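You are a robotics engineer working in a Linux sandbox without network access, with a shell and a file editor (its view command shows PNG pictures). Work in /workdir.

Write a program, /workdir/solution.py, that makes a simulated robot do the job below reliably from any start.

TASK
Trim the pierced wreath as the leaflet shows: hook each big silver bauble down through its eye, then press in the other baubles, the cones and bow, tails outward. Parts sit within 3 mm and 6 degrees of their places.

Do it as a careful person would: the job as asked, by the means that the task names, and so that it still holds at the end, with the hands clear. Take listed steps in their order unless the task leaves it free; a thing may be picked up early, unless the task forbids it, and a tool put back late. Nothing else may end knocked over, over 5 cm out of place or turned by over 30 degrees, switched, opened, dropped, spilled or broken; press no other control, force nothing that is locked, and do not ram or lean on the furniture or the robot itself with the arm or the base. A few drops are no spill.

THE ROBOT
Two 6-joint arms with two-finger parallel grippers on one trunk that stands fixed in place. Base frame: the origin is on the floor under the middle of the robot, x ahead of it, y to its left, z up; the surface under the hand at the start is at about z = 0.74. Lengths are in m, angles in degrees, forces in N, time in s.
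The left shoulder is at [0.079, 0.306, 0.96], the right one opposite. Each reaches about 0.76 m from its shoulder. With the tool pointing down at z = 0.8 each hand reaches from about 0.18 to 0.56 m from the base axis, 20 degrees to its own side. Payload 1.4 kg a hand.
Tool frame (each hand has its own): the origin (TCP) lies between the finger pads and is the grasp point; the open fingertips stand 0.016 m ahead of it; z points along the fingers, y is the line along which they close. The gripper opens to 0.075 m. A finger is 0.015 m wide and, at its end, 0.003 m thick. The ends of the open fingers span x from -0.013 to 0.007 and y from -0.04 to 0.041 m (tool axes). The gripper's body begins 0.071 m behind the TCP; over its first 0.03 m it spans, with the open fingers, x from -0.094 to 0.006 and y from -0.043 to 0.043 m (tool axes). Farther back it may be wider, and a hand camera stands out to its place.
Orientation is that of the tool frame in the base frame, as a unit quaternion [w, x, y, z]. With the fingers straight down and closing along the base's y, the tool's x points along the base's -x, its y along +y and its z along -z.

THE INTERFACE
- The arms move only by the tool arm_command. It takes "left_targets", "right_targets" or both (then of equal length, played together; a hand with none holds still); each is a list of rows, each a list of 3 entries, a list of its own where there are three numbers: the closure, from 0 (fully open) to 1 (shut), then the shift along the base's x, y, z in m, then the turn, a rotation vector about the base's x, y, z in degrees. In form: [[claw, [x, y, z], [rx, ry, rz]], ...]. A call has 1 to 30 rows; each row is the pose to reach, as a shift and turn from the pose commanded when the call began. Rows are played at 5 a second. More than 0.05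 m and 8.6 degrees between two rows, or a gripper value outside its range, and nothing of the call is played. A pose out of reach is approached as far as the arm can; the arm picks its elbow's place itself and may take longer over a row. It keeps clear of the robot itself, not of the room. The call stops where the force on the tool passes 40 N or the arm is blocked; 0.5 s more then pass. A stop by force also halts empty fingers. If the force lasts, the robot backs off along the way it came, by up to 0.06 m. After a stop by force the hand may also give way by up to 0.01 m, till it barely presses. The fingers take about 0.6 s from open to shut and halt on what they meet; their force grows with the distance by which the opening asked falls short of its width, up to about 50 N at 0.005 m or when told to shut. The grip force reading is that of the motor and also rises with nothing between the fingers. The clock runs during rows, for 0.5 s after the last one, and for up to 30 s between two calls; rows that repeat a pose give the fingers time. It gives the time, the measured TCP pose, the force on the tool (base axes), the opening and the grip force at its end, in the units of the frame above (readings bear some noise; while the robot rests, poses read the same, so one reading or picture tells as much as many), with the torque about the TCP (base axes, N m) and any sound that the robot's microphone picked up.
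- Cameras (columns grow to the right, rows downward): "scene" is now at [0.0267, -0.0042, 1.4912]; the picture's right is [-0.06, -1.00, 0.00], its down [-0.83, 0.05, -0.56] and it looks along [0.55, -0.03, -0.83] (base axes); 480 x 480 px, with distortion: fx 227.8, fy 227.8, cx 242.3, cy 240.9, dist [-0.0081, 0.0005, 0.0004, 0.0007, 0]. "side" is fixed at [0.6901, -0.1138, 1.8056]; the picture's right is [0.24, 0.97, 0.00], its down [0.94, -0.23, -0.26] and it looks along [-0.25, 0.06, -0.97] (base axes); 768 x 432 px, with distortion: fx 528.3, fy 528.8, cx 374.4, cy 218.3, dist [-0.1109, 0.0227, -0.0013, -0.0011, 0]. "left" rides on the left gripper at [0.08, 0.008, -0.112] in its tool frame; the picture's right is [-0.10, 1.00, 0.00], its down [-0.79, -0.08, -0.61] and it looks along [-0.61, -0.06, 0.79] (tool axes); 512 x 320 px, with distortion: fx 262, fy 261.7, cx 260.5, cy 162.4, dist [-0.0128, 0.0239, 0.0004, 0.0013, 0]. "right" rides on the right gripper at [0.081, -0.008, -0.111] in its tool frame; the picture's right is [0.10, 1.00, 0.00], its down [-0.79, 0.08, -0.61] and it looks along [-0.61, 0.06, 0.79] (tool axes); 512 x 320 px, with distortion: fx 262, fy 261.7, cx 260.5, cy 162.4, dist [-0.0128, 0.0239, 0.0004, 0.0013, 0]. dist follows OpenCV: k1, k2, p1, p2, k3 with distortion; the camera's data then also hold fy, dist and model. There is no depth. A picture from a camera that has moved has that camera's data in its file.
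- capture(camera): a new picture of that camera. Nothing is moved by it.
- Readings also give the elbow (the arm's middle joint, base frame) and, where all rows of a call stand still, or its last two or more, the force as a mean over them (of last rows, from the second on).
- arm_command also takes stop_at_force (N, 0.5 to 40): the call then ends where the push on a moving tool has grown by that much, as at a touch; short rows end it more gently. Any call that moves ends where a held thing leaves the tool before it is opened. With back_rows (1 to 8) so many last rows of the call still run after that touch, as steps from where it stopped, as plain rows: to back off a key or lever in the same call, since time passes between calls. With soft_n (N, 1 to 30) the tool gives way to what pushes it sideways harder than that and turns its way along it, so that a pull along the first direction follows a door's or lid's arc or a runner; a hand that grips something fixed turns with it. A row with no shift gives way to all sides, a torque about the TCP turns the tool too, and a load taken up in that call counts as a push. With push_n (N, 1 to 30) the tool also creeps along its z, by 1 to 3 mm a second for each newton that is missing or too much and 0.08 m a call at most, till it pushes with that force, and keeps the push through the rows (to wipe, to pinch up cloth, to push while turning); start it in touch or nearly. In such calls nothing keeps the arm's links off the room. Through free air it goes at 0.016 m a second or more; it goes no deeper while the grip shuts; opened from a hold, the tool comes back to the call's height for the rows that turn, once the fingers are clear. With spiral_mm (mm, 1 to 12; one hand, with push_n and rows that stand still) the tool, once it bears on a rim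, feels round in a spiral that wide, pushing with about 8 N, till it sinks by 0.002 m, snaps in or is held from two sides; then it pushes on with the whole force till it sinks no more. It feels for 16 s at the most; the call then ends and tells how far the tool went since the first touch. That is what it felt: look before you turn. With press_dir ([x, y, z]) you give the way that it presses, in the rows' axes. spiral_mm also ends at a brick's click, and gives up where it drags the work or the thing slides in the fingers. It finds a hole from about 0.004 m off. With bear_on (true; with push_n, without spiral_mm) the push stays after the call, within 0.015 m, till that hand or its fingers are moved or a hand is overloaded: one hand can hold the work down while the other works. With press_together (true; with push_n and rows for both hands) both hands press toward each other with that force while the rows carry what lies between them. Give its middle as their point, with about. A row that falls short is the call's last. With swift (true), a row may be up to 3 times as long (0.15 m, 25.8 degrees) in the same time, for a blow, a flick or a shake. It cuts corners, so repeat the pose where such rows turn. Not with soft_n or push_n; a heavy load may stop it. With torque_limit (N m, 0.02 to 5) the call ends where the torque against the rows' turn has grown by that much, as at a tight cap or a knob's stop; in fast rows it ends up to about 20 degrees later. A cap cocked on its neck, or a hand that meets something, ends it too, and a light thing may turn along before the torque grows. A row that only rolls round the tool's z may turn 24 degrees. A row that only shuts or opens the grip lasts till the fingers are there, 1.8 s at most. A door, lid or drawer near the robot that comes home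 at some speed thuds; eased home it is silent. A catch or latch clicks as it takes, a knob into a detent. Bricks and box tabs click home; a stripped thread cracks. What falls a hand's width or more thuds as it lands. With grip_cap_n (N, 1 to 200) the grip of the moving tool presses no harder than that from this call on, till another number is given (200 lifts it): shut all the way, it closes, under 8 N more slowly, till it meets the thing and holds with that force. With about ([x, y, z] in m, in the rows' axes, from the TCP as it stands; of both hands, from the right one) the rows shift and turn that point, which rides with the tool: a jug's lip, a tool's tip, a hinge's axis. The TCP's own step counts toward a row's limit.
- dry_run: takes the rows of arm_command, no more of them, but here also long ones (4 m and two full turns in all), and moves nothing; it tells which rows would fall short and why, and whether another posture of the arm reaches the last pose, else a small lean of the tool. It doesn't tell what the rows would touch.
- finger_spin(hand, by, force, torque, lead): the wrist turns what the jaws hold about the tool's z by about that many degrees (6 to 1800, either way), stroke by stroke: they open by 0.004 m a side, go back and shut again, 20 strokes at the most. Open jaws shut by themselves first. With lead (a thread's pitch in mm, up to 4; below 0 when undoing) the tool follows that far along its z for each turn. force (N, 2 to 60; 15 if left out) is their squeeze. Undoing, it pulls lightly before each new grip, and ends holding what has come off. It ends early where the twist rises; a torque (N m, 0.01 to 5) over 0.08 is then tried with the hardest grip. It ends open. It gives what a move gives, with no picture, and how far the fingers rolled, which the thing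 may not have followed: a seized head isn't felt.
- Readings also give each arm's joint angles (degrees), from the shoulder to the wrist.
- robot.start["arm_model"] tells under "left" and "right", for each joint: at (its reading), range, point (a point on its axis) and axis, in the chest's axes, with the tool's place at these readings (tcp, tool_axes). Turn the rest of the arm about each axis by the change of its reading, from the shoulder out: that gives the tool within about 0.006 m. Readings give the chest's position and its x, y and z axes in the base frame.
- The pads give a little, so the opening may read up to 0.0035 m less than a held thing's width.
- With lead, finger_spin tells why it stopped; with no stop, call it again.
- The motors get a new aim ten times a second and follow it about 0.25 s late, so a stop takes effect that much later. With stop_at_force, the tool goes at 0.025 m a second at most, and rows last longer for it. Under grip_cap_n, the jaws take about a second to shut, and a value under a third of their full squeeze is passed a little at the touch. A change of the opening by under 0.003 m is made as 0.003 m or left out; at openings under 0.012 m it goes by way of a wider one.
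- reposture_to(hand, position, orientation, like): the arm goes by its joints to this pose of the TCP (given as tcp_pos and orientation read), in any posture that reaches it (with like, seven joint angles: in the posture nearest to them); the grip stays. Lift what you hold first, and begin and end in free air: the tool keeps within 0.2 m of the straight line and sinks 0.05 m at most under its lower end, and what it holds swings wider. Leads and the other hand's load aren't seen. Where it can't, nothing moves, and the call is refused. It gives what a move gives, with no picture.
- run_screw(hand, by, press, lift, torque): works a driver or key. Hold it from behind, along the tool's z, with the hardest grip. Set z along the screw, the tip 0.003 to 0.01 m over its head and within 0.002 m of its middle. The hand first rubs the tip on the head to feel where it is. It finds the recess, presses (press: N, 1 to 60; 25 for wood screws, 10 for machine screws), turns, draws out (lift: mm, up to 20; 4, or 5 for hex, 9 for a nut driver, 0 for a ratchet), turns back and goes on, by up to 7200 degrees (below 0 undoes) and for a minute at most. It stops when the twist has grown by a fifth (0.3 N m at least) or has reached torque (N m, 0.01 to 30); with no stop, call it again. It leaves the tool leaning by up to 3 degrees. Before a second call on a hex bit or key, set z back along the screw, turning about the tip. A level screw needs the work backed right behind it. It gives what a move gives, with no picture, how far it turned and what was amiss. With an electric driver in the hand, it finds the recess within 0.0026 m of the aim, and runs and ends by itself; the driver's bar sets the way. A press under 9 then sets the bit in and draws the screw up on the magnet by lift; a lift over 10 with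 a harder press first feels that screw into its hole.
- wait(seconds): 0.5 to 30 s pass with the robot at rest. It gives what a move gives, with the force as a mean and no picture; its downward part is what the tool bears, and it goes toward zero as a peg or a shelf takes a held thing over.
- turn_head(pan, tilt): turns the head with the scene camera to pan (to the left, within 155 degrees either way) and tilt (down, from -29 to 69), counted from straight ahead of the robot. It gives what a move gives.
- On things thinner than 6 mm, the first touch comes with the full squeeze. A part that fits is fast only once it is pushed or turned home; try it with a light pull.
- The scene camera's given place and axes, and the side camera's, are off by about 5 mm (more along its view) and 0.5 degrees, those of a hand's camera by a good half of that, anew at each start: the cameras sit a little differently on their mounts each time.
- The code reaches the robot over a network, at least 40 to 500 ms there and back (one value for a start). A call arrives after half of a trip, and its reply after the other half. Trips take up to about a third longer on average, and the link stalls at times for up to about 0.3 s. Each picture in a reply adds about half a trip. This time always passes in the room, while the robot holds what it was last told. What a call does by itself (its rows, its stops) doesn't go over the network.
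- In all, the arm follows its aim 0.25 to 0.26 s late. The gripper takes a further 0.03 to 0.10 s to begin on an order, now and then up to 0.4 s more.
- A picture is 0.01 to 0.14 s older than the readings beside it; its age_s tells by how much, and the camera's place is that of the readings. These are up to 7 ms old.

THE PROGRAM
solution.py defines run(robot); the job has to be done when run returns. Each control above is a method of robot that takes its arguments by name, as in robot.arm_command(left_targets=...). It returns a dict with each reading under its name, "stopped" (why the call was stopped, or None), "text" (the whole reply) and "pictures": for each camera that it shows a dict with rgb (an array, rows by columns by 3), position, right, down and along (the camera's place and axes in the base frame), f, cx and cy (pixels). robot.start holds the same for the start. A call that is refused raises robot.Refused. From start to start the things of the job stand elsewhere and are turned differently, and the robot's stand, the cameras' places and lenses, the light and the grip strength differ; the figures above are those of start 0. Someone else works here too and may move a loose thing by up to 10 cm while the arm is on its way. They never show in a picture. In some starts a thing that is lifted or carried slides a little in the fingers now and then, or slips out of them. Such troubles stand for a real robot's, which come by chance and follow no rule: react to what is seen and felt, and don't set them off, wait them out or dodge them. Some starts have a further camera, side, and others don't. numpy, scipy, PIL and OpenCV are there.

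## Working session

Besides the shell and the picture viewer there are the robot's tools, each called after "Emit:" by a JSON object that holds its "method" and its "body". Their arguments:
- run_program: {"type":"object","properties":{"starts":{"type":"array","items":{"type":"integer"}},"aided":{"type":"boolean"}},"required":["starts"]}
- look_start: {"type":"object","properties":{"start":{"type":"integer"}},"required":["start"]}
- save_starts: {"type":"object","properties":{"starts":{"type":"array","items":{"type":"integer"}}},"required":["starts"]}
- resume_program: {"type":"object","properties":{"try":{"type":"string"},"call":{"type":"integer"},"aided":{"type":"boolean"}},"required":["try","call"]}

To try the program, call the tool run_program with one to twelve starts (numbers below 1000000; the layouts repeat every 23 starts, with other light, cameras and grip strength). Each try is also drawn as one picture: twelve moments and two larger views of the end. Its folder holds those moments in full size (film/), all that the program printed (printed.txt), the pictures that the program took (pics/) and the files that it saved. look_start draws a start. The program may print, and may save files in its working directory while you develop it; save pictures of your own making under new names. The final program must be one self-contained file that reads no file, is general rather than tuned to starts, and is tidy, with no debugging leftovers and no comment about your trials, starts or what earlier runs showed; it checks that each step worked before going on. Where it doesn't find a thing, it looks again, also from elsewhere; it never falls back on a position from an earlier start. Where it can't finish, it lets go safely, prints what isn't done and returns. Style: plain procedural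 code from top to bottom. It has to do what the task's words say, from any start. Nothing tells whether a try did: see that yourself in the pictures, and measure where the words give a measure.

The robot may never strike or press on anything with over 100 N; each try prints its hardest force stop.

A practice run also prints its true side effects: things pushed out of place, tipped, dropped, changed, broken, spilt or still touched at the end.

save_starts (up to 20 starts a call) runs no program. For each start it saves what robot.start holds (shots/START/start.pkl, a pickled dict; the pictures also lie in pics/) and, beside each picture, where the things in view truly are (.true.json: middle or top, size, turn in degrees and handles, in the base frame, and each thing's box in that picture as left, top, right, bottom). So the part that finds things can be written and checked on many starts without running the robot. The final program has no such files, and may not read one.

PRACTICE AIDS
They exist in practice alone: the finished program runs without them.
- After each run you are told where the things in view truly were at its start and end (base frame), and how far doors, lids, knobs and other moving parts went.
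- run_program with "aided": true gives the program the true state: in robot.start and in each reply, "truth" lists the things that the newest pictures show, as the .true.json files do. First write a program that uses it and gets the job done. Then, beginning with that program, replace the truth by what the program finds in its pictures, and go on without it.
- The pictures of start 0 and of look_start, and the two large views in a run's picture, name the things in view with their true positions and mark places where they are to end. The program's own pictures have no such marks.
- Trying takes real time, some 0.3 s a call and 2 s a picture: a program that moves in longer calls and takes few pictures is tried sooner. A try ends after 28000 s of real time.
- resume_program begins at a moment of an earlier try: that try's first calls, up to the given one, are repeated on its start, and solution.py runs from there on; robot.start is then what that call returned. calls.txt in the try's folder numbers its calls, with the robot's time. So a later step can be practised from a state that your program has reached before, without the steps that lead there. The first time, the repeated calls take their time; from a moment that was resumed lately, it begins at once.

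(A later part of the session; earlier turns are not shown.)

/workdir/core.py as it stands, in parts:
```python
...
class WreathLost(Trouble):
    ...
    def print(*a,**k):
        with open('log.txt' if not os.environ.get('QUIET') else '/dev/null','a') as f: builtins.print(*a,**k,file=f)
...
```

```bash
cd /workdir; cat src/e_fit.py src/d_shapes.py
```

```text
# ---------------------------------------------------------------- fitting shapes to pictures

VIEW_NOISE = np.array([0.7, 0.7, 0.4])
DIMPLE_HEIGHT = 0.7905


def between(value, low, high):
    return np.clip((value - low) / (high - low), 0, 1)


def cue(view, name):
    """How much each pixel looks like one of the parts' materials, from 0 to 1."""
    if name not in view.cues:
        R, G, B = np.log(cv2.GaussianBlur(view.rgb, (0, 0), 0.7)).transpose(2, 0, 1)
        light = cv2.GaussianBlur(np.log(view.rgb.mean(2)), (0, 0), 0.6)
        if name == "wire":
            box = np.ones((5, 5), np.uint8)
            ridges = [cv2.morphologyEx(light, way, box) for way in (cv2.MORPH_TOPHAT, cv2.MORPH_BLACKHAT)]
            likeness = between(np.maximum(*ridges), 0.05, 0.2)
        elif name == "cone":
            rough = np.clip(np.abs(light - cv2.GaussianBlur(light, (0, 0), 1.8)) * 2000, 0, 255).astype(np.uint8)
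            likeness = (between(cv2.medianBlur(rough, 5) / 2000, 0.007, 0.025) * between(light, 5.2, 4.7)
                        * between(R - G, 0.19, 0.29) * between(R - G, 0.7, 0.55) * between(R + B - 2 * G, -0.25, -0.1))
        else:
            likeness = {"red": between(R + B - 2 * G, 0.25, 0.9),
                        "bow": between(R + B - 2 * G, 0.18, 0.4),
                        "gold": between(G - B, 0.4, 0.58) * between(R - G, 0.08, 0.16) * between(R - G, 0.7, 0.55),
                        "bead": between(B - R, 0.2, 0.55),
                        "stem": between(G - 0.85 * R - 0.15 * B, -0.04, 0.08),
                        "silver": between(B - R, -0.35, -0.15) * between(light, 4.3, 4.8)}[name]
        view.cues[name] = (likeness * view.free).astype(np.float32)
    return view.cues[name]


def unhidden(eye, points, parts=()):
    """Whether none of the given parts' spheres and no fixed thing stands between the eye and each point."""
    steps = np.array([1, 5, 10, 16, 24, 34, 48, 70, 100, 140])[:, None] * MM
    on_the_way = points[..., None, :] + unit(eye - points)[..., None, :] * steps
    return distance_to_room(on_the_way.reshape(-1, 3), parts, MM).reshape(on_the_way.shape[:-1]).min(-1) > 0


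def outline(shape, view, T):
    """Points on the outline of a shape at the pose T, their normals in the picture and their pieces' numbers."""
    hulls, rows = [], []
    for piece in shape.solids:
        pixels = project(view, carry(T, piece))
        ring = cv2.convexHull(pixels.astype(np.float32), returnPoints=False)[:, 0]
        ring = np.r_[ring, ring[0]]
        sides = np.diff(pixels[ring], axis=0)
        normals, run = unit(sides)[:, ::-1] * [1, -1], np.r_[0, np.cumsum(norm(sides))]
        at = np.arange(1, run[-1], max(2, run[-1] / 80))
        side = np.searchsorted(run, at) - 1
        share = ((at - run[side]) / norm(sides)[side])[:, None]
        rows.append((piece[ring[side]] * (1 - share) + piece[ring[side + 1]] * share, normals[side]))
        hulls.append((normals, (normals * pixels[ring[:-1]]).sum(1)))
    for wire in shape.wires:
        rows.append((wire, unit(np.gradient(project(view, carry(T, wire)), axis=0))[:, ::-1] * [1, -1]))
    points, normals = (np.concatenate(column) for column in zip(*rows))
    pieces = np.repeat(np.arange(len(rows)), [len(row[0]) for row in rows])
    pixels, outer = project(view, carry(T, points)), np.ones(len(points), bool)
    for k, (sides, limits) in enumerate(hulls):
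        outer &= (pieces == k) | ((pixels @ sides.T - limits).max(1) > 1.2)
    return points[outer], normals[outer], pieces[outer]


def edge_merits(shape, view, pixels, normals, pieces, reach):
    """How much like the part's edge or wire the picture looks, as each outline point slides along its normal."""
    slide, inside, outside, middle = edge_profiles(view.rgb, pixels, normals, reach + 1.5)
    light = middle.mean((1, 2))[:, None]
    strength = norm(inside - outside)[:, 3:-3] / light / 1.7
    merit = np.minimum(strength, 0.12 + 0.2 * strength) / 0.15
    for name in set(shape.materials) - {"silver", "wire"}:
        own = np.array(shape.materials)[pieces] == name
        if own.any():
            _, within, beyond, _ = edge_profiles(cue(view, name), pixels[own], normals[own], reach + 1.5)
            merit[own] *= np.clip(2 * (within[:, 2:-4] - beyond[:, 4:-2]), 0.05, 1)
    wire = pieces >= len(shape.solids)
    before, after, on = inside[wire, :-6], outside[wire, 6:], middle[wire, 3:-3]
    strength[wire] = (norm(2 * on - before - after) - 0.8 * norm(before - after)) / light[wire] / 3.4
    merit[wire] = np.clip(strength[wire], 0, 0.1 + 0.2 * strength[wire]) / 0.1
    return slide[3:-3], strength, merit


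def find_edges(part, view, T, reach):
    """Match the visible outline of a part at the pose T to edges and thin lines in the picture."""
    points, normals, pieces = outline(part.shape, view, T)
    if len(points):
        shown = seen(view, carry(T, points)) & unhidden(view.pose[:3, 3], carry(T, points), part_spheres(part))
        points, normals, pieces = points[shown], normals[shown], pieces[shown]
    if len(points) < 8:
        return None
    pixels = project(view, carry(T, points))
    slide, strength, merit = edge_merits(part.shape, view, pixels, normals, pieces, reach)
    offset, _, merit = strongest(slide, strength, merit * np.exp(-0.5 * (slide / reach) ** 2))
    return Record(view=view, points=points, at=carry(T, points), normals=normals, pieces=pieces, trust=np.minimum(merit, 1),
                  found=pixels + normals * offset[:, None])


def plain_behind(eyes, points):
    """Whether each point shows against something else than the small balls along the wreath's rims."""
    sight = points - eyes[:, None]
    ground = points + sight * (WREATH_TOP - 0.003 - points[:, 2:]) / sight[..., 2:]
    aside = np.abs(norm(ground[..., :2] - world.wreath[:2, 3]) - HOLE_CIRCLE)
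    return (aside < 0.023) | (aside > 0.06)


def evidence(shape, edges):
    """For each point matched in a view, the log odds that the part made what is seen there, not clutter behind it."""
    slide, strength, merit = edge_merits(shape, edges.view, edges.found, edges.normals, edges.pieces, 12)
    peaks = (strength >= np.roll(strength, 1, 1)) & (strength >= np.roll(strength, -1, 1)) & (np.abs(slide) > 2)
    rivals = (peaks & (merit > np.maximum(0.6 * edges.trust, 0.2)[:, None])).sum(1)
    plain = plain_behind(edges.view.pose[None, :3, 3], edges.at)[0] | (np.array(shape.materials) != "wire")[edges.pieces]
    chance = np.clip(0.04 + 0.09 * rivals + 0.5 * ~plain, 0, 0.72)
    crowd = (norm(edges.found[:, None] - edges.found) < 1.5).sum(1)
    return np.where(edges.met, np.log(0.75 / chance), np.log(0.25 / (1 - chance))) / crowd * shape.importance[edges.pieces]


def merit_of(shape, fit, first_piece=0):
    """The evidence for a fit. Its best view counts half, since any one picture can be matched by chance."""
    odds = [evidence(shape, edges)[edges.pieces >= first_piece].sum() for edges in fit.matches]
    return sum(odds) - 0.5 * max([0, *odds])


def proof_of(shape, fit):
    """The evidence for the stem, legs or eye alone, which tell how the part is turned."""
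    return merit_of(shape, fit, 1)


def edge_misses(edges, T):
    return ((project(edges.view, carry(T, edges.points)) - edges.found) * edges.normals).sum(-1)


def fit_part(part, views, T, stiffness, reaches=(8, 5, 3, 2, 2), prior=None):
    """Refine a part's pose on its outline in the views, in each of which it may be shifted or swollen a little."""
    prior, count = T if prior is None else prior, len(part.shape.materials)
    for reach in reaches:
        matches = [edges for view in views if (edges := find_edges(part, view, T, reach))]
        slips = np.zeros((len(matches), 3))
        for _ in range(3):
            normal, gradient, couplings = stiffness.copy(), stiffness @ difference(T, prior), []
            for edges, slip in zip(matches, slips):
                misses = edge_misses(edges, nudged(T, SMALL_STEPS))
                J = np.c_[(misses[1:] - misses[0]).T / 1e-5, edges.normals, edges.pieces < len(part.shape.solids)]
                edges.miss = misses[0] + J[:, 6:] @ slip
                weighted = J.T * edges.trust / (1 + (2.5 * edges.miss / reach) ** 2)
                H, g = weighted @ J, weighted @ misses[0]
                own = np.linalg.inv(H[6:, 6:] + np.diag((VIEW_NOISE * [edges.view.slack, edges.view.slack, 1]) ** -2))
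                normal += H[:6, :6] - H[:6, 6:] @ own @ H[6:, :6]
                gradient += g[:6] - H[:6, 6:] @ own @ g[6:]
                couplings.append((own, H[6:, :6], g[6:]))
            step = -np.linalg.solve(normal, gradient)
            T, slips = nudged(T, step), [-own @ (g + H @ step) for own, H, g in couplings]
    met, expected = np.zeros((2, count))
    for edges in matches:
        edges.met = (edges.trust > 0.2) & (np.abs(edges.miss) < 1.2)
        met += np.bincount(edges.pieces, edges.met, count)
        expected += np.bincount(edges.pieces, minlength=count)
    return Record(pose=T, covariance=np.linalg.inv(normal), met=met, expected=expected, matches=matches, slips=slips)


def probe_merit(shape, views, T):
    """How well the colours agree with the shape at each of the poses T."""
    merit = np.zeros(len(T))
    for view in views:
        centres = project(view, T[:, None, :3, 3])
        radius = shape.core * view.focal[0] / norm(T[0, :3, 3] - view.pose[:3, 3])
        for name, points, weight in shape.probes:
            pixels = project(view, carry(T, points))
            likeness = cv2.GaussianBlur(cv2.dilate(cue(view, name), np.ones((1 + 2 * (name == "wire"),) * 2)), (0, 0), 1)
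            usual = np.maximum(0.3 * view.free, cv2.blur(likeness, (17, 17)) * (name == "wire"))
            counted = norm(pixels - centres) > radius if norm(points).min() > shape.core else 1
            if shape.kind == "silver":
                counted = counted * plain_behind(view.pose[None, :3, 3], carry(T, points).reshape(-1, 3)).reshape(len(T), -1)
            merit += weight * (sample(likeness - usual, pixels) * counted).mean(1)
    heights = carry(T, shape.spheres[:, :3])[..., 2] - shape.spheres[:, 3]
    return merit / len(views) - np.maximum(TABLE - 0.002 - heights.min(1), 0) / 0.02 - heights[:, -1] / 0.3


def likely_poses(shape, views, centre, spread):
    """A few distinct poses near a centre that agree best with the colours in the views."""
    T = pose(centre + random.normal(size=(12000, 3)) * spread / 2, Rotation.random(12000, random).as_matrix())
    merit = probe_merit(shape, views, T)
    for keep, angle in ((150, 14), (80, 10), (40, 7), (20, 5), (12, 3), (6, 0)):
        marks, chosen = carry(T, shape.marks), []
        for i in np.argsort(-merit)[:600]:
            if len(chosen) < keep and (norm(marks[chosen] - marks[i]).max(-1, initial=0) > 0.006).all():
                chosen.append(i)
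        T = T[chosen]
        if not angle:
            return T
        steps = random.normal(size=(len(T), 2400 // keep, 6)) * np.repeat([spread * angle / 14, angle * DEG], 3)
        trials = nudged(T[:, None], steps * (np.arange(steps.shape[1]) > 0)[:, None])
        merits = probe_merit(shape, views, trials.reshape(-1, 4, 4)).reshape(len(T), -1)
        T, merit = trials[np.arange(len(T)), merits.argmax(1)], merits.max(1)


def votes(shape, views, centres):
    """How well a blob of the shape's colour and size shows at each centre, over the views that can see it."""
    around = polar(1, np.arange(8) * np.pi / 4)[:, :2]
    total, count = np.zeros((2, len(centres)))
    for view in views:
        pixels, distance = project(view, centres), norm(centres - view.pose[:3, 3])
        shown = seen(view, centres)
        if shown.any():
            shown[shown] = unhidden(view.pose[:3, 3], centres[shown] + UP * shape.core / 2)
        offsets = around * (shape.core * view.focal[0] / distance)[:, None, None]
        likeness = cv2.GaussianBlur(cue(view, shape.materials[0]), (0, 0), 1.5)
        inner, middle, outer = (sample(likeness, pixels[:, None] + k * offsets).mean(1) for k in (0.3, 0.65, 1.5))
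        weight = shown * np.minimum(0.3 / distance, 1.5) ** 2
        total, count = total + weight * ((inner + middle) / 2 - 0.7 * outer), count + weight
    return total / (count + 0.3)


def grid(low, high, cell):
    return np.stack(np.meshgrid(*map(np.arange, low, high, [cell] * 3), indexing="ij"), -1).reshape(-1, 3)


def spring(shift, angle):
    return np.diag(np.r_[np.ones(3) * shift, np.ones(3) * angle] ** -2.0)


def edge_field(view):
    """The direction of the edges in a picture, as the cosine and sine of twice their normal's angle."""
    if "edges" not in view.cues:
        image = cv2.GaussianBlur(np.log(view.rgb), (0, 0), 0.8)
        dx, dy = (cv2.Sobel(image, -1, *order, scale=0.125) for order in ((1, 0), (0, 1)))
        xx, yy, xy = (cv2.GaussianBlur(product.mean(2), (0, 0), 0.7) for product in (dx * dx, dy * dy, dx * dy))
        view.cues["edges"] = np.dstack([xx - yy, 2 * xy]) * (view.free / (xx + yy + 0.012 ** 2))[..., None]
    return view.cues["edges"]


def rim_votes(shape, views, centres):
    """How well the rim of a ball shows around each of a set of centres."""
    total = np.zeros(len(centres))
    for view in views:
        pixels = project(view, ball_rims(view.pose[:3, 3], centres, shape.radius))
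        x, y = unit(np.roll(pixels, 1, 1) - np.roll(pixels, -1, 1)).transpose(2, 0, 1)
        total += (sample(edge_field(view), pixels) * np.dstack([y * y - x * x, -2 * x * y])).sum(-1).mean(1)
    return total / len(views)


def search_part(part, views, centre, hints=()):
    """The best fit of a part that lies near a centre, turned any way; the poses hints are given some credit."""
    shape = part.shape
    if shape.kind == "silver":
        centres = np.vstack([grid(np.r_[centre[:2] - 0.034, z], np.r_[centre[:2] + 0.034, z + MM], 1.5 * MM)
                             for z in (TABLE + shape.radius, DIMPLE_HEIGHT)])
        centre = centres[(rim_votes(shape, views, centres) + 0.3 * votes(shape, views, centres)).argmax()]
    else:
        centres = grid(centre - 0.024, centre + 0.024, 0.004)
        centre = centres[votes(shape, views, centres).argmax()]
        if shape.radius:
            centres = grid(centre - 0.012, centre + 0.012, 1.5 * MM)
            centre = centres[rim_votes(shape, views, centres).argmax()]
    return fit_any_way(part, views, centre, hints)


def buried(shape, T):
    """How many of a shape's spheres lie deep in the table, or inside the wreath but in none of its holes."""
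    local = carry(inverse(world.wreath) @ T, shape.spheres[:, :3])
    bores, angles = np.array([(BORES[kind], angle * DEG) for kind, angle in PLACES]).T
    in_hole = (norm((local[:, None] - polar(HOLE_CIRCLE, angles))[..., :2]) < bores + 3 * MM).any(1)
    in_wreath = (local[:, 2] < -3 * MM) & (np.abs(norm(local[:, :2]) - HOLE_CIRCLE) < 0.022) & ~in_hole
    return (in_wreath | (local[:, 2] - shape.spheres[:, 3] < TABLE - WREATH_TOP - 4 * MM)).sum()


def laid_flat(hook, views, T):
    """The fit of a hook that lies flat on the table or a board, and looks much as it does at the pose T."""
    sight = T[:3, 3] - np.mean([view.pose[:3, 3] for view in views], 0)
    rise = support(T[None, :3, 3])[0][0] + 3.95 * MM - T[2, 3]
    T = nudged(T, np.r_[sight * rise / sight[2], np.cross(T[:3, 1] * np.sign(T[2, 1]), UP)])
    return fit_part(hook, views, T, spring([5 * MM, 5 * MM, 0.5 * MM], [DEG, DEG, 0.1]), (5, 3, 2, 2))


def fit_any_way(part, views, centre, hints):
    shape, loose = part.shape, partial(fit_part, part, views, stiffness=spring(0.005, 0.2), reaches=(5, 3, 2))
    starts = likely_poses(shape, views, centre, 0 if shape.radius else shape.core / 4)
    favoured = [fit_part(part, views, T, spring(0.003, 0.05), (5, 3, 2, 2)) for T in hints]
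    fits = [loose(T) for T in [pose(centre, T[:3, :3]) for T in hints] + list(starts)]
    if shape.kind == "silver":
        level = pose(centre) @ turn(2, np.arange(72) * 5 * DEG)
        merits = probe_merit(shape, views, level)
        peaks = [i for i in np.argsort(-merits) if merits[i] == np.roll(merits, 2 - i)[:5].max()]
        favoured += [loose(T, stiffness=spring(0.005, [2 * DEG, 2 * DEG, 0.1])) for T in level[peaks[:4]]]
    if shape.kind == "hook":
        fits += [loose(pose(centre) @ turn(2, spin * DEG) @ lie) for spin in (0, 30, 60) for lie in (turn(0, 90 * DEG), np.eye(4))]
        bead = max(fits, key=lambda fit: fit.met[0] - 0.4 * fit.expected[0]).pose
        fits += [loose(bead @ turn(1, quarter * DEG) @ turn(2, flip * DEG)) for quarter in (0, 90, 180, 270) for flip in (0, 180)]
        if abs((best := max(fits + favoured, key=partial(merit_of, shape)).pose)[2, 1]) > 0.8:
            favoured.append(laid_flat(part, views, best))
    credits = [7] * len(hints) + [4] * (len(favoured) - len(hints)) + [0] * len(fits)
    fits = favoured + fits
    return fits[np.argmax([merit_of(shape, fit) - 7 * buried(shape, fit.pose) + credit for fit, credit in zip(fits, credits)])]


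# ---------------------------------------------------------------- the parts' shapes, in mm and upright as they end

def globe(count):
    k = np.arange(count) + 0.5
    z = 1 - 2 * k / count
    return polar(np.sqrt(1 - z * z), k * np.pi * (3 - np.sqrt(5)), z)


def lathe(profile, count=24):
    return np.vstack([polar(radius, np.arange(count) * 2 * np.pi / count, z) for radius, z in profile])


def rounded_box(half, radius):
    return np.sign(globe(150)) * (np.array(half) - radius) + globe(150) * radius


def beads(start, end, count, radius):
    return np.c_[np.linspace(start, end, count), np.full(count, radius)]


def in_metres(kind, materials, importance, probes, solids, wires=(), **lengths):
    """A shape: convex solids and thin wires with their materials, probes of its colours and spheres that fill it."""
    return Record(kind=kind, materials=materials, importance=np.array(importance),
                  probes=[(name, np.array(points) * MM, weight) for name, points, weight in probes],
                  solids=[solid * MM for solid in solids], wires=[wire * MM for wire in wires],
                  **{name: np.array(length) * MM for name, length in lengths.items()})


def small_bauble(kind, radius):
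    return in_metres(kind, [kind] * 2, [0.2, 1], [(kind, np.linspace([0, 0, -25], [0, 0, -31], 4), 1)],
                     [globe(800) * radius, lathe([(5.1, -19), (5.1, -30.8)])], radius=radius, core=23.5,
                     marks=[[0, 0, -31]], root=[0, 0, -24], spheres=[[0, 0, 0, 21], [0, 0, -22, 5], [0, 0, -26.5, 5.4]])


EYE = turn(1, 114 * DEG)


def big_bauble():
    arc = np.linspace(0.5, 2 * np.pi - 0.5, 24)
    ring = carry(EYE, np.c_[0 * arc, 5.44 * np.sin(arc), 40.8 - 5.44 * np.cos(arc)])
    cap = carry(EYE, np.linspace([0, 0, 32], [0, 0, 36], 3))
    return in_metres("silver", ["silver", "silver", "wire"], [0.1, 0.5, 1], [("wire", np.vstack([ring[::2], cap]), 1)],
                     [globe(800) * 28.45, carry(EYE, lathe([(4.7, 28), (4.7, 34.9)]))], [ring], radius=28.45, core=31,
                     marks=ring[[12]], root=cap[0], spheres=np.vstack([[0, 0, 0, 28.5], [28, 0, -12.5, 5],
                                                          np.c_[ring[::3], np.full(8, 0.8)]]))


def hook():
    legs = [np.linspace([-9, 0, -3], [-9, 0, -37], 18), np.linspace([9, 0, -3], [9, 0, -15.5], 9)]
    corners = np.array([[x, 0, z] for x in (-1, 1) for z in (-1, 1)])
    return in_metres("hook", ["bead", "wire", "wire"], [0.5, 1, 1],
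                     [("bead", corners * 4.7, 0.7), ("wire", legs[0][3::2], 1), ("wire", legs[1][3::2], 0.4)],
                     [rounded_box([6.15, 3.95, 6.15], 1.7)], legs, radius=0, core=8, marks=[legs[0][-1], legs[1][-1]],
                     root=legs[0][5],
                     spheres=np.vstack([np.c_[corners * 2.4, np.full(4, 4)], beads(*legs[0][[0, -1]], 10, 0.7),
                                        beads(*legs[1][[0, -1]], 4, 0.7)]))


def stem(top, end):
    return lathe([(2.1, top), (2.1, end + 1.3), (1.1, end)], 12)


def cone():
    body = lathe([(8.9, -15), (12.3, -10), (13.5, -4), (13.3, 3), (11.6, 10), (8.3, 17), (5, 22), (1.5, 25)])
    return in_metres("cone", ["cone", "stem"], [0.3, 1],
                     [("cone", lathe([(7, -12), (10, 0), (7, 12), (1, 21)], 5), 1),
                      ("stem", np.linspace([0, 0, -18], [0, 0, -34], 6), 1)],
                     [body, stem(-15, -34.8)], radius=0, core=13, marks=[[0, 0, -35]], root=[0, 0, -20],
                     spheres=np.vstack([[[0, 0, -3, 13], [0, 0, 4, 12.5], [0, 0, 13, 9.5], [0, 0, 20, 5]],
                                        beads([0, 0, -18], [0, 0, -32.7], 5, 2.1)]))


def bow():
    """The tails point along x; the knot with its stem lies 8 mm behind the middle."""
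    def mirrored(points):
        return np.vstack([points, np.array(points) * [1, -1, 1, 1][:len(points[0])]])

    loop = np.array([[-7, 8.6, 6.6], [-19.2, 14.4, 6.6], [4.7, 25.7, 11.1], [-24.3, 25.9, 11.1], [6.5, 35.1, 9.1],
                     [-28.9, 35.3, 9.1], [7, 36.2, 0.2], [-29.3, 37.6, 0.2], [5.2, 31.8, -6.8], [-26.3, 31.7, -6.8],
                     [0.6, 5.5, -2.3], [-16.2, 5.8, -2.3]])
    inner = np.array([[-3.9, 0.2, -5], [44, 14, -5.8], [32.8, 22, -5.8], [-1.2, 7.5, -5]])
    outer = np.array([[1.6, 14.8, -5], [36, 34.2, -5.8], [32.8, 22, -5.8], [-1.2, 7.5, -5]])
    ribbon = mirrored([[-8, 0, 0], [-11, 20, 4], [-2, 33, 5], [-21, 30, 5], [10, 8, -5], [24, 14, -5], [40, 15, -5],
                       [35, 27, -5]])
    gaps = mirrored([[38, 0, -5], [54, 18, -5], [28, 42, -5], [-10, 48, 0], [-40, 28, 0], [-32, 0, 0]])
    spheres = mirrored([[-11, 0, 0, 7], [-5, 0, 0, 7], [-9, 13, -1, 5.5], [-6, 21, 1, 7], [-14, 21, 1, 7],
                        [-2, 30, 2, 8.5], [-20, 30, 2, 8.5], [8, 11, -6.5, 1.5], [16, 17, -6.5, 2], [24, 11, -6.5, 2],
                        [26, 23, -6.5, 2], [42, 15, -6.5, 2], [35, 32, -6.5, 2]])
    return in_metres("bow", ["bow", "stem"] + ["bow"] * 6, [1] * 8,
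                     [("bow", ribbon, 2), ("bow", gaps, -1), ("stem", np.linspace([-8, 0, -13], [-8, 0, -27], 4), 0.3)],
                     [rounded_box([9.9, 7, 7], 3) - [8, 0, 0], stem(-6, -31.7) - [8, 0, 0]]
                     + [piece * [1, side, 1] for side in (1, -1) for piece in (loop, inner, outer)], radius=0, core=32,
                     marks=[[-8, 0, -31], [44, 0, 0]], root=[-8, 0, -16],
                     spheres=np.vstack([spheres, beads([-8, 0, -12], [-8, 0, -29.6], 5, 2.1)]))


SHAPES = {shape.kind: shape for shape in (big_bauble(), hook(), small_bauble("red", 20.3), small_bauble("gold", 20.9),
                                          cone(), bow())}
```

```bash
cd /workdir; cat > showf.py <<'EOF'
import sys,re,glob
names=sys.argv[1:]
for f in sorted(glob.glob('src/[a-z]_*.py')):
    t=open(f).read()
    for m in re.finditer(r'^def (\w+)\(.*?(?=^\S|\Z)', t, re.S|re.M):
        if m.group(1) in names: print('#',f[4:]); print(m.group(0).rstrip()); print()
EOF
python3 showf.py margins load_spheres room_at route travel make_way look standpoints safe_ones look_from_best in_sight register find_wreath_again seen distance_to_room part_spheres
```

```text
# a_base.py
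def part_spheres(but=None):
    """The spheres of each part that is not in a hand."""
    return [placed(part.pose, part.shape.spheres) for part in world.parts if part is not but and not part.holder]

# a_base.py
def distance_to_room(points, parts, far=0.03):
    """How far points are from the fixed things, the wreath and the spheres of the given parts, up to far."""
    distance, columns = np.full(len(points), far), np.ascontiguousarray(points.T)
    things = [(T[:3, 3], np.abs(T[:3, :3]) @ half, partial(distance_to_box, box=(T, half)))
              for T, half in (*BODY, *world.boxes.values())]
    things += [(spheres[0, :3], (np.abs(spheres[:, :3] - spheres[0, :3]) + spheres[:, 3:]).max(0),
                partial(distance_to_spheres, spheres=spheres)) for spheres in parts]
    if world.wreath is not None:
        things.append((world.wreath[:3, 3], np.array([0.17, 0.17, 0.001]) + UP * 0.015, distance_to_wreath))
    for centre, half, measure in things:
        near = np.flatnonzero(np.abs(columns[1] - centre[1]) < half[1] + far)
        for axis in (2, 0):
            near = near[np.abs(columns[axis, near] - centre[axis]) < half[axis] + far]
        if len(near):
            distance[near] = np.minimum(distance[near], measure(points[near]))
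    return distance

# a_base.py
def margins(spheres, arm):
    """How far each set of an arm's spheres keeps from the floor set for it, and from the room and the other arm."""
    points = spheres[..., :3].reshape(-1, 3)
    around = np.minimum(distance_to_room(points, part_spheres(), 0.1), distance_to_arm(points, other_arm(arm)))
    return (np.reshape([points[:, 2] - world.floor, around], (2,) + spheres.shape[:-1]) - spheres[..., 3]).min(-1)

# a_base.py
def load_spheres(arm):
    held = [placed(part.in_hand, part.shape.spheres) for part in world.parts if part.holder is arm]
    return held[0] if held else None

# a_base.py
def room_at(arm, q):
    return margins(arm_spheres(arm, q, arm.gap, load_spheres(arm)), arm)

# a_base.py
def route(arm, goal):
    """Waypoints on which the arm and what it holds keep clear of everything."""
    if joint_room(goal) < 0:
        raise Trouble(f"the {arm.name} arm does not reach")
    start, end = tuple(arm.q), tuple(goal)
    at_ends = np.minimum(room_at(arm, np.array([start, end])), 0.015)[..., None]
    slopes = 0.03 + 2 * np.maximum(-at_ends, 0)

    @cache
    def is_free(a, b):
        path = np.linspace(a, b, int(joint_distance(np.array(a), b) / (1.5 * DEG)) + 3)
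        wanted = (at_ends + slopes * np.array([joint_distance(arm.q, path), joint_distance(goal, path)])).min(1)
        wanted = np.minimum(wanted, 0.025) - 0.002
        return all((room_at(arm, path[some]) > wanted[:, some]).all() for some in (slice(3, None, 8), slice(None)))

    if is_free(start, end):
        return [goal]
    paths = [(start, *via, end) for count in (1, 2) for via in itertools.permutations(detours(arm, goal), count)]
    paths.sort(key=lambda path: (joint_distance(np.array(path[1:]), path[:-1]) + 0.05).sum())
    path = next((path for path in paths if all(map(is_free, path, path[1:]))), None) or explore(start, end, is_free)
    if not path:
        raise Trouble(f"no free way for the {arm.name} arm")
    waypoints = [start]
    while waypoints[-1] != end:
        waypoints.append(next(node for node in path[::-1] if is_free(waypoints[-1], node)))
    return np.array(waypoints[1:])

# a_base.py
def travel(arm, goal):
    follow(arm, route(arm, goal))
    if arm.adrift:
        anchor()
        follow(arm, [goal])

# a_base.py
def make_way(arm, goal, room=0.02):
    """Park the other arm if it is near the way of this one."""
    spheres = arm_spheres(arm, np.linspace(arm.q, goal, 8), arm.gap).reshape(-1, 4)
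    if (distance_to_arm(spheres[:, :3], other_arm(arm)) - spheres[:, 3]).min() < room:
        park(other_arm(arm))

# b_wreath.py
def look(arm=None):
    """A new picture from an arm's camera, or from the head."""
    name = arm.name if arm else "scene"
    return make_view(world.robot.capture(camera=name)["pictures"][name], arm)

# b_wreath.py
def in_sight(eye, points, spheres):
    """Whether no sphere stands between the eye and each point."""
    if not len(spheres):
        return np.ones(points.shape[:-1], bool)
    sight, offsets = points - eye, spheres[:, :3] - eye
    along = unit(sight) @ offsets.T
    aside = (offsets ** 2).sum(1) - along ** 2
    return ~((aside < spheres[:, 3] ** 2) & (along > 0) & (along < norm(sight)[..., None])).any(-1)

# b_wreath.py
def seen(view, points, T=None):
    return sample(view.free, project(view, points, T)[:, None])[:, 0] > 0.99

# b_wreath.py
def standpoints(arm, target, near, far, slant=60 * DEG):
    """Joint angles and camera poses from which the target shows above the fingers."""
    count = 4000
    sight = downward(count, slant)
    cameras = sight @ turn(0, -random.uniform(13, 23, count) * DEG) @ turn(1, random.uniform(-22, 22, count) * DEG)
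    cameras[:, :3, 3] = target - sight[:, :3, 2] * random.uniform(near, far, count)[:, None]
    q = joints_for(arm, cameras @ inverse(mount(arm)))
    reached = joint_room(q) > 4 * DEG
    return q[reached], cameras[reached]

# b_wreath.py
def safe_ones(arm, q, merit, count, room=0.015):
    """The indices of about count of the best joint angles at which the arm has room."""
    order, found = np.argsort(-merit), []
    for first in range(0, len(q), 40):
        if len(found) < count * (1 - first / 800) or not found:
            batch = order[first:first + 40]
            found += list(batch[room_at(arm, q[batch]).min(0) > room])
    return np.array(found, int)

# b_wreath.py
def look_from_best(arm, q, merit, room=0.015):
    """Go to the best of the given joint angles that is safe, and take a picture."""
    merit = merit - 0.15 * joint_distance(arm.q, q)
    for i in safe_ones(arm, q, merit, 8, room)[:8]:
        try:
            travel(arm, q[i])
            return look(arm)
        except Trouble as trouble:
            print(trouble)
    raise Trouble(f"the {arm.name} arm has no place to look from")

# b_wreath.py
def register(view):
    """Set a view's pose right by the wreath, if it shows enough of that; gives the correction that this takes."""
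    fit = fit_wreath(view, inverse(world.wreath) @ view.pose, (5, 3, 2, 2), (0.4 * MM, 0.06 * DEG))
    correction = world.wreath @ fit.camera @ inverse(view.pose)
    print("  register", view.arm.name, fit.shares, fit.counts, difference(inverse(correction) @ world.wreath, world.wreath) * np.repeat([1e3, 1 / DEG], 3))  #D
    if ((fit.shares < [0.4, 0.22]) & (fit.counts > 50)).any() and not world.wreath_sure:
        raise WreathLost("the wreath is not where it was")
    view.registered = (fit.shares > [0.55, 0.38]).all()
    view.slack = 1 if view.registered else 3
    view.pose = world.wreath @ fit.camera if view.registered else view.pose
    return correction if view.registered else np.eye(4)

# b_wreath.py
def find_wreath_again():
    """Find the wreath after it may have been moved, and take what is on it along."""
    world.floor = TABLE + 0.07
    try:
        for arm in sorted(world.arms.values(), key=lambda arm: load_spheres(arm) is not None) * 2:
            view = look_at_wreath(arm)
            fit = search_wreath(view, 0.13)
            print("  wreath again", fit.shares, levelled(view.pose @ inverse(fit.camera), WREATH_TOP)[:2, 3] * 1e3, world.wreath[:2, 3] * 1e3)  #D
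            if fit.shares.min() > 0.45:
                move = levelled(view.pose @ inverse(fit.camera), WREATH_TOP) @ inverse(world.wreath)
                for part in world.parts:
                    part.pose = move @ part.pose if is_on_wreath(part.pose) else part.pose
                agreed = norm(difference(move @ world.wreath, world.wreath) * [1, 1, 1, 0, 0, 0.1]) < 0.004
                world.wreath = move @ world.wreath
                if agreed:
                    return
    finally:
        world.floor, world.wreath_sure = TABLE, True
```

```bash
cd /workdir; python3 showf.py make_view blot gripper_pieces hand_spheres arm_spheres mount; grep -n "^FINGER\|^BODY_PIECES" src/*.py; cat t82.py; echo ----; cat t88.py; echo; cat t84.py | head -30
```

```text
# a_base.py
def mount(arm, errors=None):
    return nudged(MOUNTS[arm.name], (arm.errors if errors is None else errors)[..., 21:])

# a_base.py
def hand_spheres(gap):
    """The gripper at an opening as spheres (x, y, z, radius) in the tool frame."""
    shut = np.vstack([FINGER_POINTS, FINGER_POINTS * [1, -1, 1, 1], BODY_POINTS])
    sides = np.repeat([0.5, -0.5, 0], [len(FINGER_POINTS), len(FINGER_POINTS), len(BODY_POINTS)])
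    return shut + np.multiply.outer(gap, sides[:, None] * [0, 1, 0, 0])

# a_base.py
def arm_spheres(arm, q, gap, load=None):
    hand = hand_spheres(gap) if load is None else np.vstack([hand_spheres(gap), load])
    return np.concatenate([link_spheres(arm, q), placed(true_tool(arm, q), hand)], -2)

# b_wreath.py
def gripper_pieces(gap):
    """The gripper as convex sets of corners in the tool frame."""
    finger = FINGER_POINTS[:, :3] + [0, gap / 2, 0]
    halves = [finger[finger[:, 2] > -0.032], finger[finger[:, 2] < -0.03]]
    slide = np.array(list(itertools.product((-0.098, 0.012), (-0.045, 0.045), (-0.085, -0.055))))
    return halves + [half * [1, -1, 1] for half in halves] + [slide]

# b_wreath.py
def blot(view, pieces, grow):
    mask = np.zeros(view.rgb.shape[:2], np.uint8)
    for corners in pieces:
        cv2.fillConvexPoly(mask, cv2.convexHull(np.round(project(view, corners)).astype(np.int32)), 1)
    return cv2.dilate(mask, np.ones((2 * grow + 1, 2 * grow + 1), np.uint8))

# b_wreath.py
def make_view(picture, arm=None):
    view = Record(rgb=picture["rgb"].astype(np.float32) + 12, dist=np.array(picture.get("dist", np.zeros(5)), float),
                  focal=np.array([picture["f"], picture.get("fy", picture["f"])]),
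                  centre=np.array([picture["cx"], picture["cy"]]), arm=arm, cues={}, registered=False, slack=1)
    view.free = np.pad(np.ones(np.array(view.rgb.shape[:2]) - 6, np.float32), 3)
    if arm is None:
        axes = np.stack([picture["right"], picture["down"], picture["along"]], 1)
        view.pose = pose(picture["position"], Rotation.from_matrix(axes).as_matrix())
    else:
        view.q, view.lean, view.tool = arm.q, arm.lean, tool_of(arm)
        view.pose, view.rgb = view.tool @ mount(arm), view.rgb * arm.gains
        view.free *= 1 - blot(view, [carry(view.tool, piece) for piece in gripper_pieces(arm.gap)], 4)
        other = other_arm(arm)
        pieces = [carry(tool_of(other), piece) for piece in gripper_pieces(other.gap) + BODY_PIECES]
        view.free *= 1 - blot(view, [piece for piece in pieces if carry(inverse(view.pose), piece)[:, 2].min() > 0.02], 2)
        arm.view = view
    return view

src/a_base.py:220:FINGER_Z = np.array([-60, -51, -48, -42, -31, -20, -10, -2, 4, 9, 13, 16]) * MM
src/a_base.py:221:FINGER_FRONT = np.array([-96, -96, -80, -65, -50, -40, -30, -22.5, -17, -12.5, -9.5, -7]) * MM
src/a_base.py:222:FINGER_THICKNESS = np.array([23, 23, 21, 19, 14.5, 10.5, 7, 5.3, 4.3, 3.6, 3, 2.6]) * MM
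src/a_base.py:223:FINGER_BACK = 7.5 * MM
src/a_base.py:224:FINGER_POINTS = np.array([[x, y, z, max(0, -z) / 15]
src/b_wreath.py:32:BODY_PIECES = [np.array(list(itertools.product(*spans))) for spans in (((-0.08, -0.008), (-0.036, 0.036), (-0.2, -0.08)),
src/h_plan.py:417:FINGERTIPS = np.array([[x, side * np.interp(z, FINGER_Z, FINGER_THICKNESS), z] for z in np.arange(17) * MM for side in (-1, 0, 1)
from dv import *
C.print=lambda *a: say(*a)
rec.restore(C,'runs/050_start43/ck_584.pkl'); surroundings(43)
say({k:(np.round(v[0][:3,3],3).tolist(),np.round(v[1],3).tolist()) for k,v in world.boxes.items()})
for p in world.parts:
    if p.kind=='hook':
        say(p.place,p.snapped,swing_left(p,p.place)/DEG); t=time.time(); p.pose=nearest_goal(p,p.place)
        S=plan_swing(p,swing_left(p,p.place)); say(S.arm.name,S.path[:,:3,3]*1e3,S.path[0,:3,:3],time.time()-t)
----
from t18 import *
import sys
def table(s,place,xr):
    layout(s,place); surroundings(s)
    p=[p for p in world.parts if p.kind=='hook' and p.place is None][0]
    G,W,_=pinches(at(3000,[xr[0],0,1],(0,0),[xr[1],0,1]),0.0079,(1.5,4))
    hand=placed(G,hand_spheres(W)); d=distance_to_spheres(hand[...,:3].reshape(-1,3),p.shape.spheres).reshape(len(G),-1)
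    G=G[(d-hand[...,3]).min(1)>-1.5*MM]; W=W[:len(G)]
    ends=goals(place); ball=goals(place-3)[0,:3,3]; out=[]
    for k,e in enumerate(ends):
        a,r,g,c=reachable(p,e[None],G); best=None
        for i,arm in enumerate(world.arms.values()):
            gg=g[a==i]; cc=c[a==i]
            if not len(gg): continue
            cr=crowding(arm,p,e[None][0*gg],G[gg],W[gg],0*gg+RELEASE); ok=np.isfinite(cr)
            if not ok.any(): continue
            gg=gg[ok]; loc=carry(inverse(shifted((e@G[gg])[:,None],np.outer([0,.007,.014,.021,.03],UP))),ball[None])[...,0,:]
            cl=(distance_to_fingers(loc,0.007)-0.0285).min(1)
            j=np.argmax(np.minimum(cl,.010)-0.001*(cc[ok]+cr[ok]))
            o=(cl[j],'LR'[i],np.arccos(-(e@G[gg[j]])[2,2])/DEG)
            if best is None or o>best: best=o
        if best: out.append('%d:%s%.0f/%.0f'%((k*15+180)%360-180,best[1],best[0]*1e3,best[2]))
    out.sort(key=lambda o:int(o.split(':')[0]))
    say(s,'p',place,np.round(ends[0,:2,3]*1e3).astype(int),' '.join(out))
for s in map(int,sys.argv[1].split(',')):
    for place in (3,4,5):
        layout(s,place)
        if goals(place)[0,0,3]>0.5:
            table(s,place,(-1,2))
            if len(sys.argv)>2: table(s,place,(2,5))

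import sys,re,subprocess,glob
for d in sorted(glob.glob('runs/%s_start*'%sys.argv[1])):
    t=subprocess.run(['python3','lg.py',d.split('/')[1]],capture_output=True,text=True).stdout.split('\nS ')
    for s in t:
        if 'swing by' not in s: continue
        head=s.split('\n')[0].split()
        a=re.search(r'swing by (\S+) \[(.*)\]',s)
        opts=re.findall(r'\((\S+?),(\d+)\)',a.group(2))
        k=min(range(len(opts)),key=lambda i:float(opts[i][0]))
        sw=re.findall(r'swung \[.*? (\S+)\] \[(\d+) .*?\] \[(\d+) .*?\] sd \S+ T\S+?/(-?\d+)/',s)
        late=re.findall(r'late (\S+)',s)
        wm=re.findall(r'~wreath (\S+)',s); em=re.findall(r'~eyed\+* (\S+)',s)
        print(d[-2:],'p',head[0],'n',head[2],'by',a.group(1),'LR'[k%2],opts[k],' '.join(f'{float(x[0]):.0f}({x[1]}/{x[2]})T{x[3]}' for x in sw),'late',','.join(late), 'W' if wm else '', wm[:1], 'E%d'%len(em) if em else '', s.strip().split('\n')[-1][:40] if not s.strip().split('\n')[-1].startswith(' ') else '')
```

```bash
cd /workdir; python3 t84.py 053 | cut -c1-230; cat t18.py | head -40
```

```text
47 p 3 n 407 by 30 L ('0.0', '10') -30(91/137)T-119 -22(18/26)T-114 7(24/25)T-81 late 1.7,-2  []  
47 p 3 n 439 by -9 R ('0.4', '26') 9(73/103)T-81 18(16/28)T-82 12(10/27)T-88 2(24/29)T-96 late 4,2.6,3  []  
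47 p 3 n 464 by 6 L ('0.0', '5') -6(117/145)T-96 -1(0/0)T-81 late 0.2  []  
47 p 3 n 497 by -10 R ('0.5', '27') 10(73/99)T-81 9(14/27)T-95 1(23/28)T-100 late 2.1,1.9  []  
47 p 3 n 531 by 10 L ('0.0', '5') -10(69/93)T-100 -2(0/0)T-94 -1(0/0)T-92 late -0.4,-0.7  []  
47 p 5 n 1070 by -15 L ('0.4', '22') 15(105/131)T-73 11(21/26)T-77 3(19/25)T-85 -3(18/24)T-91 late 3,2.6,2.1  []  
47 p 5 n 1094 by 4 L ('0.3', '29') -4(122/144)T-93 -9(30/31)T-93 -7(29/32)T-91 -0(32/32)T-87 late 1,1.8,1.4  []  
49 p 3 n 683 by -34 L ('inf', '63') 34(87/129)T31 late   []  there is no room to swing the hook
49 p 3 n 690 by -33 L ('inf', '52') 33(86/147)T31 late   []  there is no room to swing the hook
49 p 3 n 953 by -34 L ('inf', '56') 40(31/88)T32 late   []  there is no room to swing the hook
49 p 3 n 969 by -32 L ('inf', '6') 30(32/82)T32 late   []  there is no room to swing the hook
49 p 3 n 1010 by -35 L ('inf', '5') 35(56/103)T32 late   []  there is no room to swing the hook
49 p 3 n 1018 by -34 L ('inf', '22') 34(69/96)T32 late   []  there is no room to swing the hook
49 p 3 n 1023 by -35 L ('inf', '40') 35(55/82)T32 late   []  there is no room to swing the hook
49 p 3 n 1035 by -34 L ('inf', '49') 34(95/131)T32 late   []  there is no room to swing the hook
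49 p 3 n 1044 by -36 L ('inf', '43') 36(68/92)T32 late   []  there is no room to swing the hook
49 p 3 n 1049 by -35 L ('inf', '28') 35(57/75)T32 late   []  there is no room to swing the hook
50 p 5 n 617 by -44 L ('0.4', '19') 44(117/153)T-46 29(0/0)T-46 14(0/0)T-50 3(0/0)T-50 1(0/0)T-53 late -0,-0.5,-0.5,-0.6  [] E2 
50 p 5 n 668 by -42 R ('0.3', '33') 42(86/128)T-47 41(12/17)T-47 12(0/10)T-47 3(0/0)T-47 1(0/0)T-47 late -1.8,-2,-2,-2  []  
50 p 5 n 698 by -43 R ('0.3', '34') 43(93/193)T-46 42(13/21)T-46 16(3/11)T-49 3(0/0)T-49 1(0/0)T-49 late -0.2,-1.5,-1,-1.4  []  
50 p 5 n 729 by -42 L ('0.4', '17') 42(56/77)T-49 27(0/0)T-49 12(0/0)T-49 3(0/0)T-49 1(0/0)T-49 late -1.4,-2,-1.3,-1.5  []  
50 p 5 n 752 by -40 R ('0.3', '33') 40(81/127)T-49 39(6/8)T-50 10(0/0)T-51 2(0/0)T-51 1(0/0)T-50 late 0,1.1,1,0.3  []  
50 p 5 n 782 by -38 R ('0.3', '33') 38(98/164)T-50 23(0/0)T-47 8(0/0)T-47 2(0/0)T-50 late -0.2,-1.9,-1  []  
50 p 5 n 826 by -50 L ('0.4', '20') 50(118/151)T-42 40(21/25)T-48 29(13/22)T-51 18(15/24)T-63 0(5/21)T-93 -2(4/22)T-93 late 1.5,-0.6,2.5,1.2,2  []  
50 p 5 n 884 by 7 L ('0.3', '24') -7(75/147)T-93 -17(10/26)T-87 late -0.6  []  
50 p 5 n 913 by -5 R ('0.3', '29') 4(70/88)T-86 1(0/0)T-89 late -0.8  []  
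51 p 5 n 541 by -78 R ('0.6', '36') 78(75/94)T-12 72(10/30)T-12 64(9/30)T-26 40(21/26)T-50 21(13/24)T-69 4(15/27)T-85 -5(8/22)T-94 -5(10/25)T-95 late -2,-2,0.4,1.1,2.1,2.4,2.1  []  
51 p 5 n 579 by 7 L ('0.7', '44') -7(101/134)T-97 2(27/32)T-87 late -1.2  []  
52 p 3 n 613 by 46 R ('0.0', '12') -46(118/181)T-136 -43(17/27)T-136 -33(11/21)T-131 -6(2/19)T-123 -8(3/19)T-121 late -0.4,-0.1,-0.9,-1.1  [] E1 
52 p 3 n 663 by 32 R ('0.0', '11') -32(121/195)T-123 -25(10/22)T-123 -12(2/16)T-118 -8(2/14)T-116 late -1.4,-1.7,-2  []  
52 p 3 n 696 by 23 L ('0.0', '13') -23(131/176)T-114 -14(17/27)T-112 1(11/20)T-107 late -1.1,-1.8  []  
52 p 3 n 726 by 15 L ('0.0', '12') -15(79/99)T-106 -6(3/14)T-106 2(8/13)T-105 late -0.9,-1.5  []  
52 p 3 n 748 by 12 R ('0.0', '10') -12(75/92)T-105 -5(1/16)T-105 -4(1/15)T-104 late -0.3,-0.8  []  
52 p 3 n 768 by 13 L ('0.0', '10') -13(130/189)T-104 2(0/14)T-98 1(2/15)T-96 late 0.2,-0.1  []  
52 p 5 n 1510 by -85 L ('1.3', '29') 84(81/98)T-7 70(9/16)T-8 late 0.5 W ['497,79,756/-90/0>502,81,756/-90/0'] E3 
52 p 5 n 1541 by -82 L ('1.2', '33') 82(84/116)T-9 81(4/18)T-9 49(11/19)T-11 34(8/24)T-12 23(4/20)T-12 8(4/20)T-13 -0(6/21)T-13 late -2,-0.6,0.5,0.3,-1,-0.8 W ['502,81,756/-90/0>504,82,756/-90/0'] E9 
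52 p 5 n 1692 by -82 L ('1.1', '34') 82(83/94)T-12 72(10/13)T-15 47(6/21)T-20 42(24/26)T-40 17(8/19)T-61 14(22/26)T-77 2(21/24)T-89 late -1.9,-2,0,0.5,1.5,1.5  []  
53 p 5 n 617 by -118 R ('2.1', '32') 118(66/96)T27 110(14/16)T18 91(4/17)T6 78(7/18)T-10 70(22/24)T-19 52(11/14)T-38 31(15/17)T-62 12(16/24)T-81 -6(5/26)T-96 -6(6/25)T-99 late -2,-2,-2,0.9,-0,2.3,-1,0.1,0.3  []  
53 p 5 n 656 by 9 L ('0.8', '47') -8(69/96)T-99 1(25/27)T-88 late -0.7  []  
54 p 3 n 448 by 45 R ('0.0', '5') -45(87/181)T-135 -45(17/25)T-134 -33(19/27)T-125 -13(26/28)T-104 5(18/21)T-88 late -2,2.9,1.7,0.5  []  
54 p 5 n 797 by -78 L ('1.2', '39') 78(100/141)T-12 63(0/0)T-17 45(17/18)T-44 32(18/22)T-54 22(19/21)T-66 3(14/21)T-85 3(16/20)T-85 2(15/22)T-86 -1(10/18)T-88 late -2,-1.3,-0.8,-1.2,-2,-1.6,-1.5,-1.6  []  
56 p 5 n 541 by -44 R ('0.1', '16') 44(107/142)T-46 47(12/27)T-46 16(2/30)T-48 5(1/19)T-48 4(1/18)T-47 late -2,-2,-2,-1.7  []  
56 p 5 n 579 by -54 R ('0.5', '24') 54(116/132)T-35 54(22/27)T-36 32(22/23)T-57 15(19/25)T-75 9(16/26)T-83 5(10/28)T-91 late 3.6,1.7,1.6,0.4,0.3  []  
57 p 5 n 930 by -90 R ('1.5', '49') 95(30/93)T4 late   []  the hook part has moved
57 p 5 n 942 by -94 R ('1.6', '47') 94(90/139)T4 late   []  the hook part has moved
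57 p 5 n 954 by -92 R ('1.4', '47') 92(57/83)T4 82(5/12)T-8 60(2/20)T-8 54(1/25)T-11 late -0.1,-1.3,-2  []  
57 p 5 n 988 by -58 L ('0.6', '39') 58(135/183)T-32 36(22/26)T-54 20(26/30)T-69 8(27/30)T-80 2(21/26)T-87 late -1.1,-1.5,-0.8,-1.1  []  
58 p 5 n 562 by -44 R ('0.3', '33') 44(77/101)T-47 43(13/27)T-48 14(0/20)T-50 3(0/11)T-51 1(0/10)T-50 late -2,-2,-2,-2  []  
58 p 5 n 592 by -41 R ('0.3', '31') 35(27/92)T-49 26(0/0)T-49 11(0/0)T-51 3(0/0)T-51 1(0/0)T-52 late -2,-2,-2,-2  []  
58 p 5 n 617 by -38 R ('0.3', '31') 38(123/176)T-53 25(1/15)T-53 8(0/0)T-54 2(0/0)T-55 late -1.9,-2,-2  []  
58 p 5 n 647 by -35 R ('0.3', '32') 35(76/104)T-55 35(15/25)T-55 5(0/12)T-58 1(0/10)T-58 late -0.8,-1,-1.3  []  
58 p 5 n 673 by -35 R ('0.3', '34') 35(90/134)T-57 20(0/0)T-57 5(0/0)T-57 1(0/0)T-58 late -1.2,-2,-2  []  
58 p 5 n 698 by -32 R ('0.3', '32') 32(108/137)T-58 17(0/0)T-64 4(0/0)T-78 1(0/0)T-79 late -0.1,-0.3,-0.4  []  
58 p 5 n 725 by -11 R ('0.2', '28') 11(77/97)T-79 3(0/0)T-79 1(0/0)T-85 late 0.1,-0.5  []  
from dv import *
rec.restore(C,f'runs/016_start10/ck.pkl')
O=pickle.load(open('v/layouts2.pkl','rb'))
def layout(s,upto):
    L,world.wreath,world.boxes,E=O[s]; world.floor=TABLE; [setattr(world.arms[n],"errors",e) for n,e in E.items()]; world.parts=[new_part(*x) for x in L]
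    for place,(kind,ang) in enumerate(PLACES[:upto]):
        p=[p for p in world.parts if p.kind==kind and p.place is None][0]; p.place=place; p.pose=goals(place)[0]
if __name__=='__main__':
  for s in (10,0,3):
    layout(s,3); p=[p for p in world.parts if p.kind=='hook'][0]
    R=stations(p); G,W=sample_grips(p.shape); G=G[W>.015]; W=W[W>.015]
    ang=np.arctan2(-G[:,2,2],np.abs(G[:,1,2]))/DEG   # tilt toward the legs when lying
    cam=np.sign(-G[:,2,0]*0+G[:,2,0])  # camera on the bead's side
    for name,sel in (('up',R[:,2,2]>.9),('lying table',(R[:,2,2]<.1)&(R[:,2,3]<.76)),('lying board',(R[:,2,2]<.1)&(R[:,2,3]>.76))):
        Q=R[sel][:120]
        for arm in world.arms.values():
            r,g=np.indices((len(Q),len(G))).reshape(2,-1); T=Q[r]@G[g]; ok=(T[:,2,2]<-.3)&np.isfinite(strain(joints_for(arm,T))); r,g=r[ok],g[ok]
            c=crowding(arm,p,Q[r],G[g],W[g],np.full(len(g),PLAY)); f=np.isfinite(c)
            for sg in (1,-1):
                m=cam[g]==sg
                print(s,name,len(Q),arm.name,sg,'reach',np.histogram(ang[g][m],np.arange(20,75,5))[0],'free',np.histogram(ang[g][m&f],np.arange(20,75,5))[0])
```

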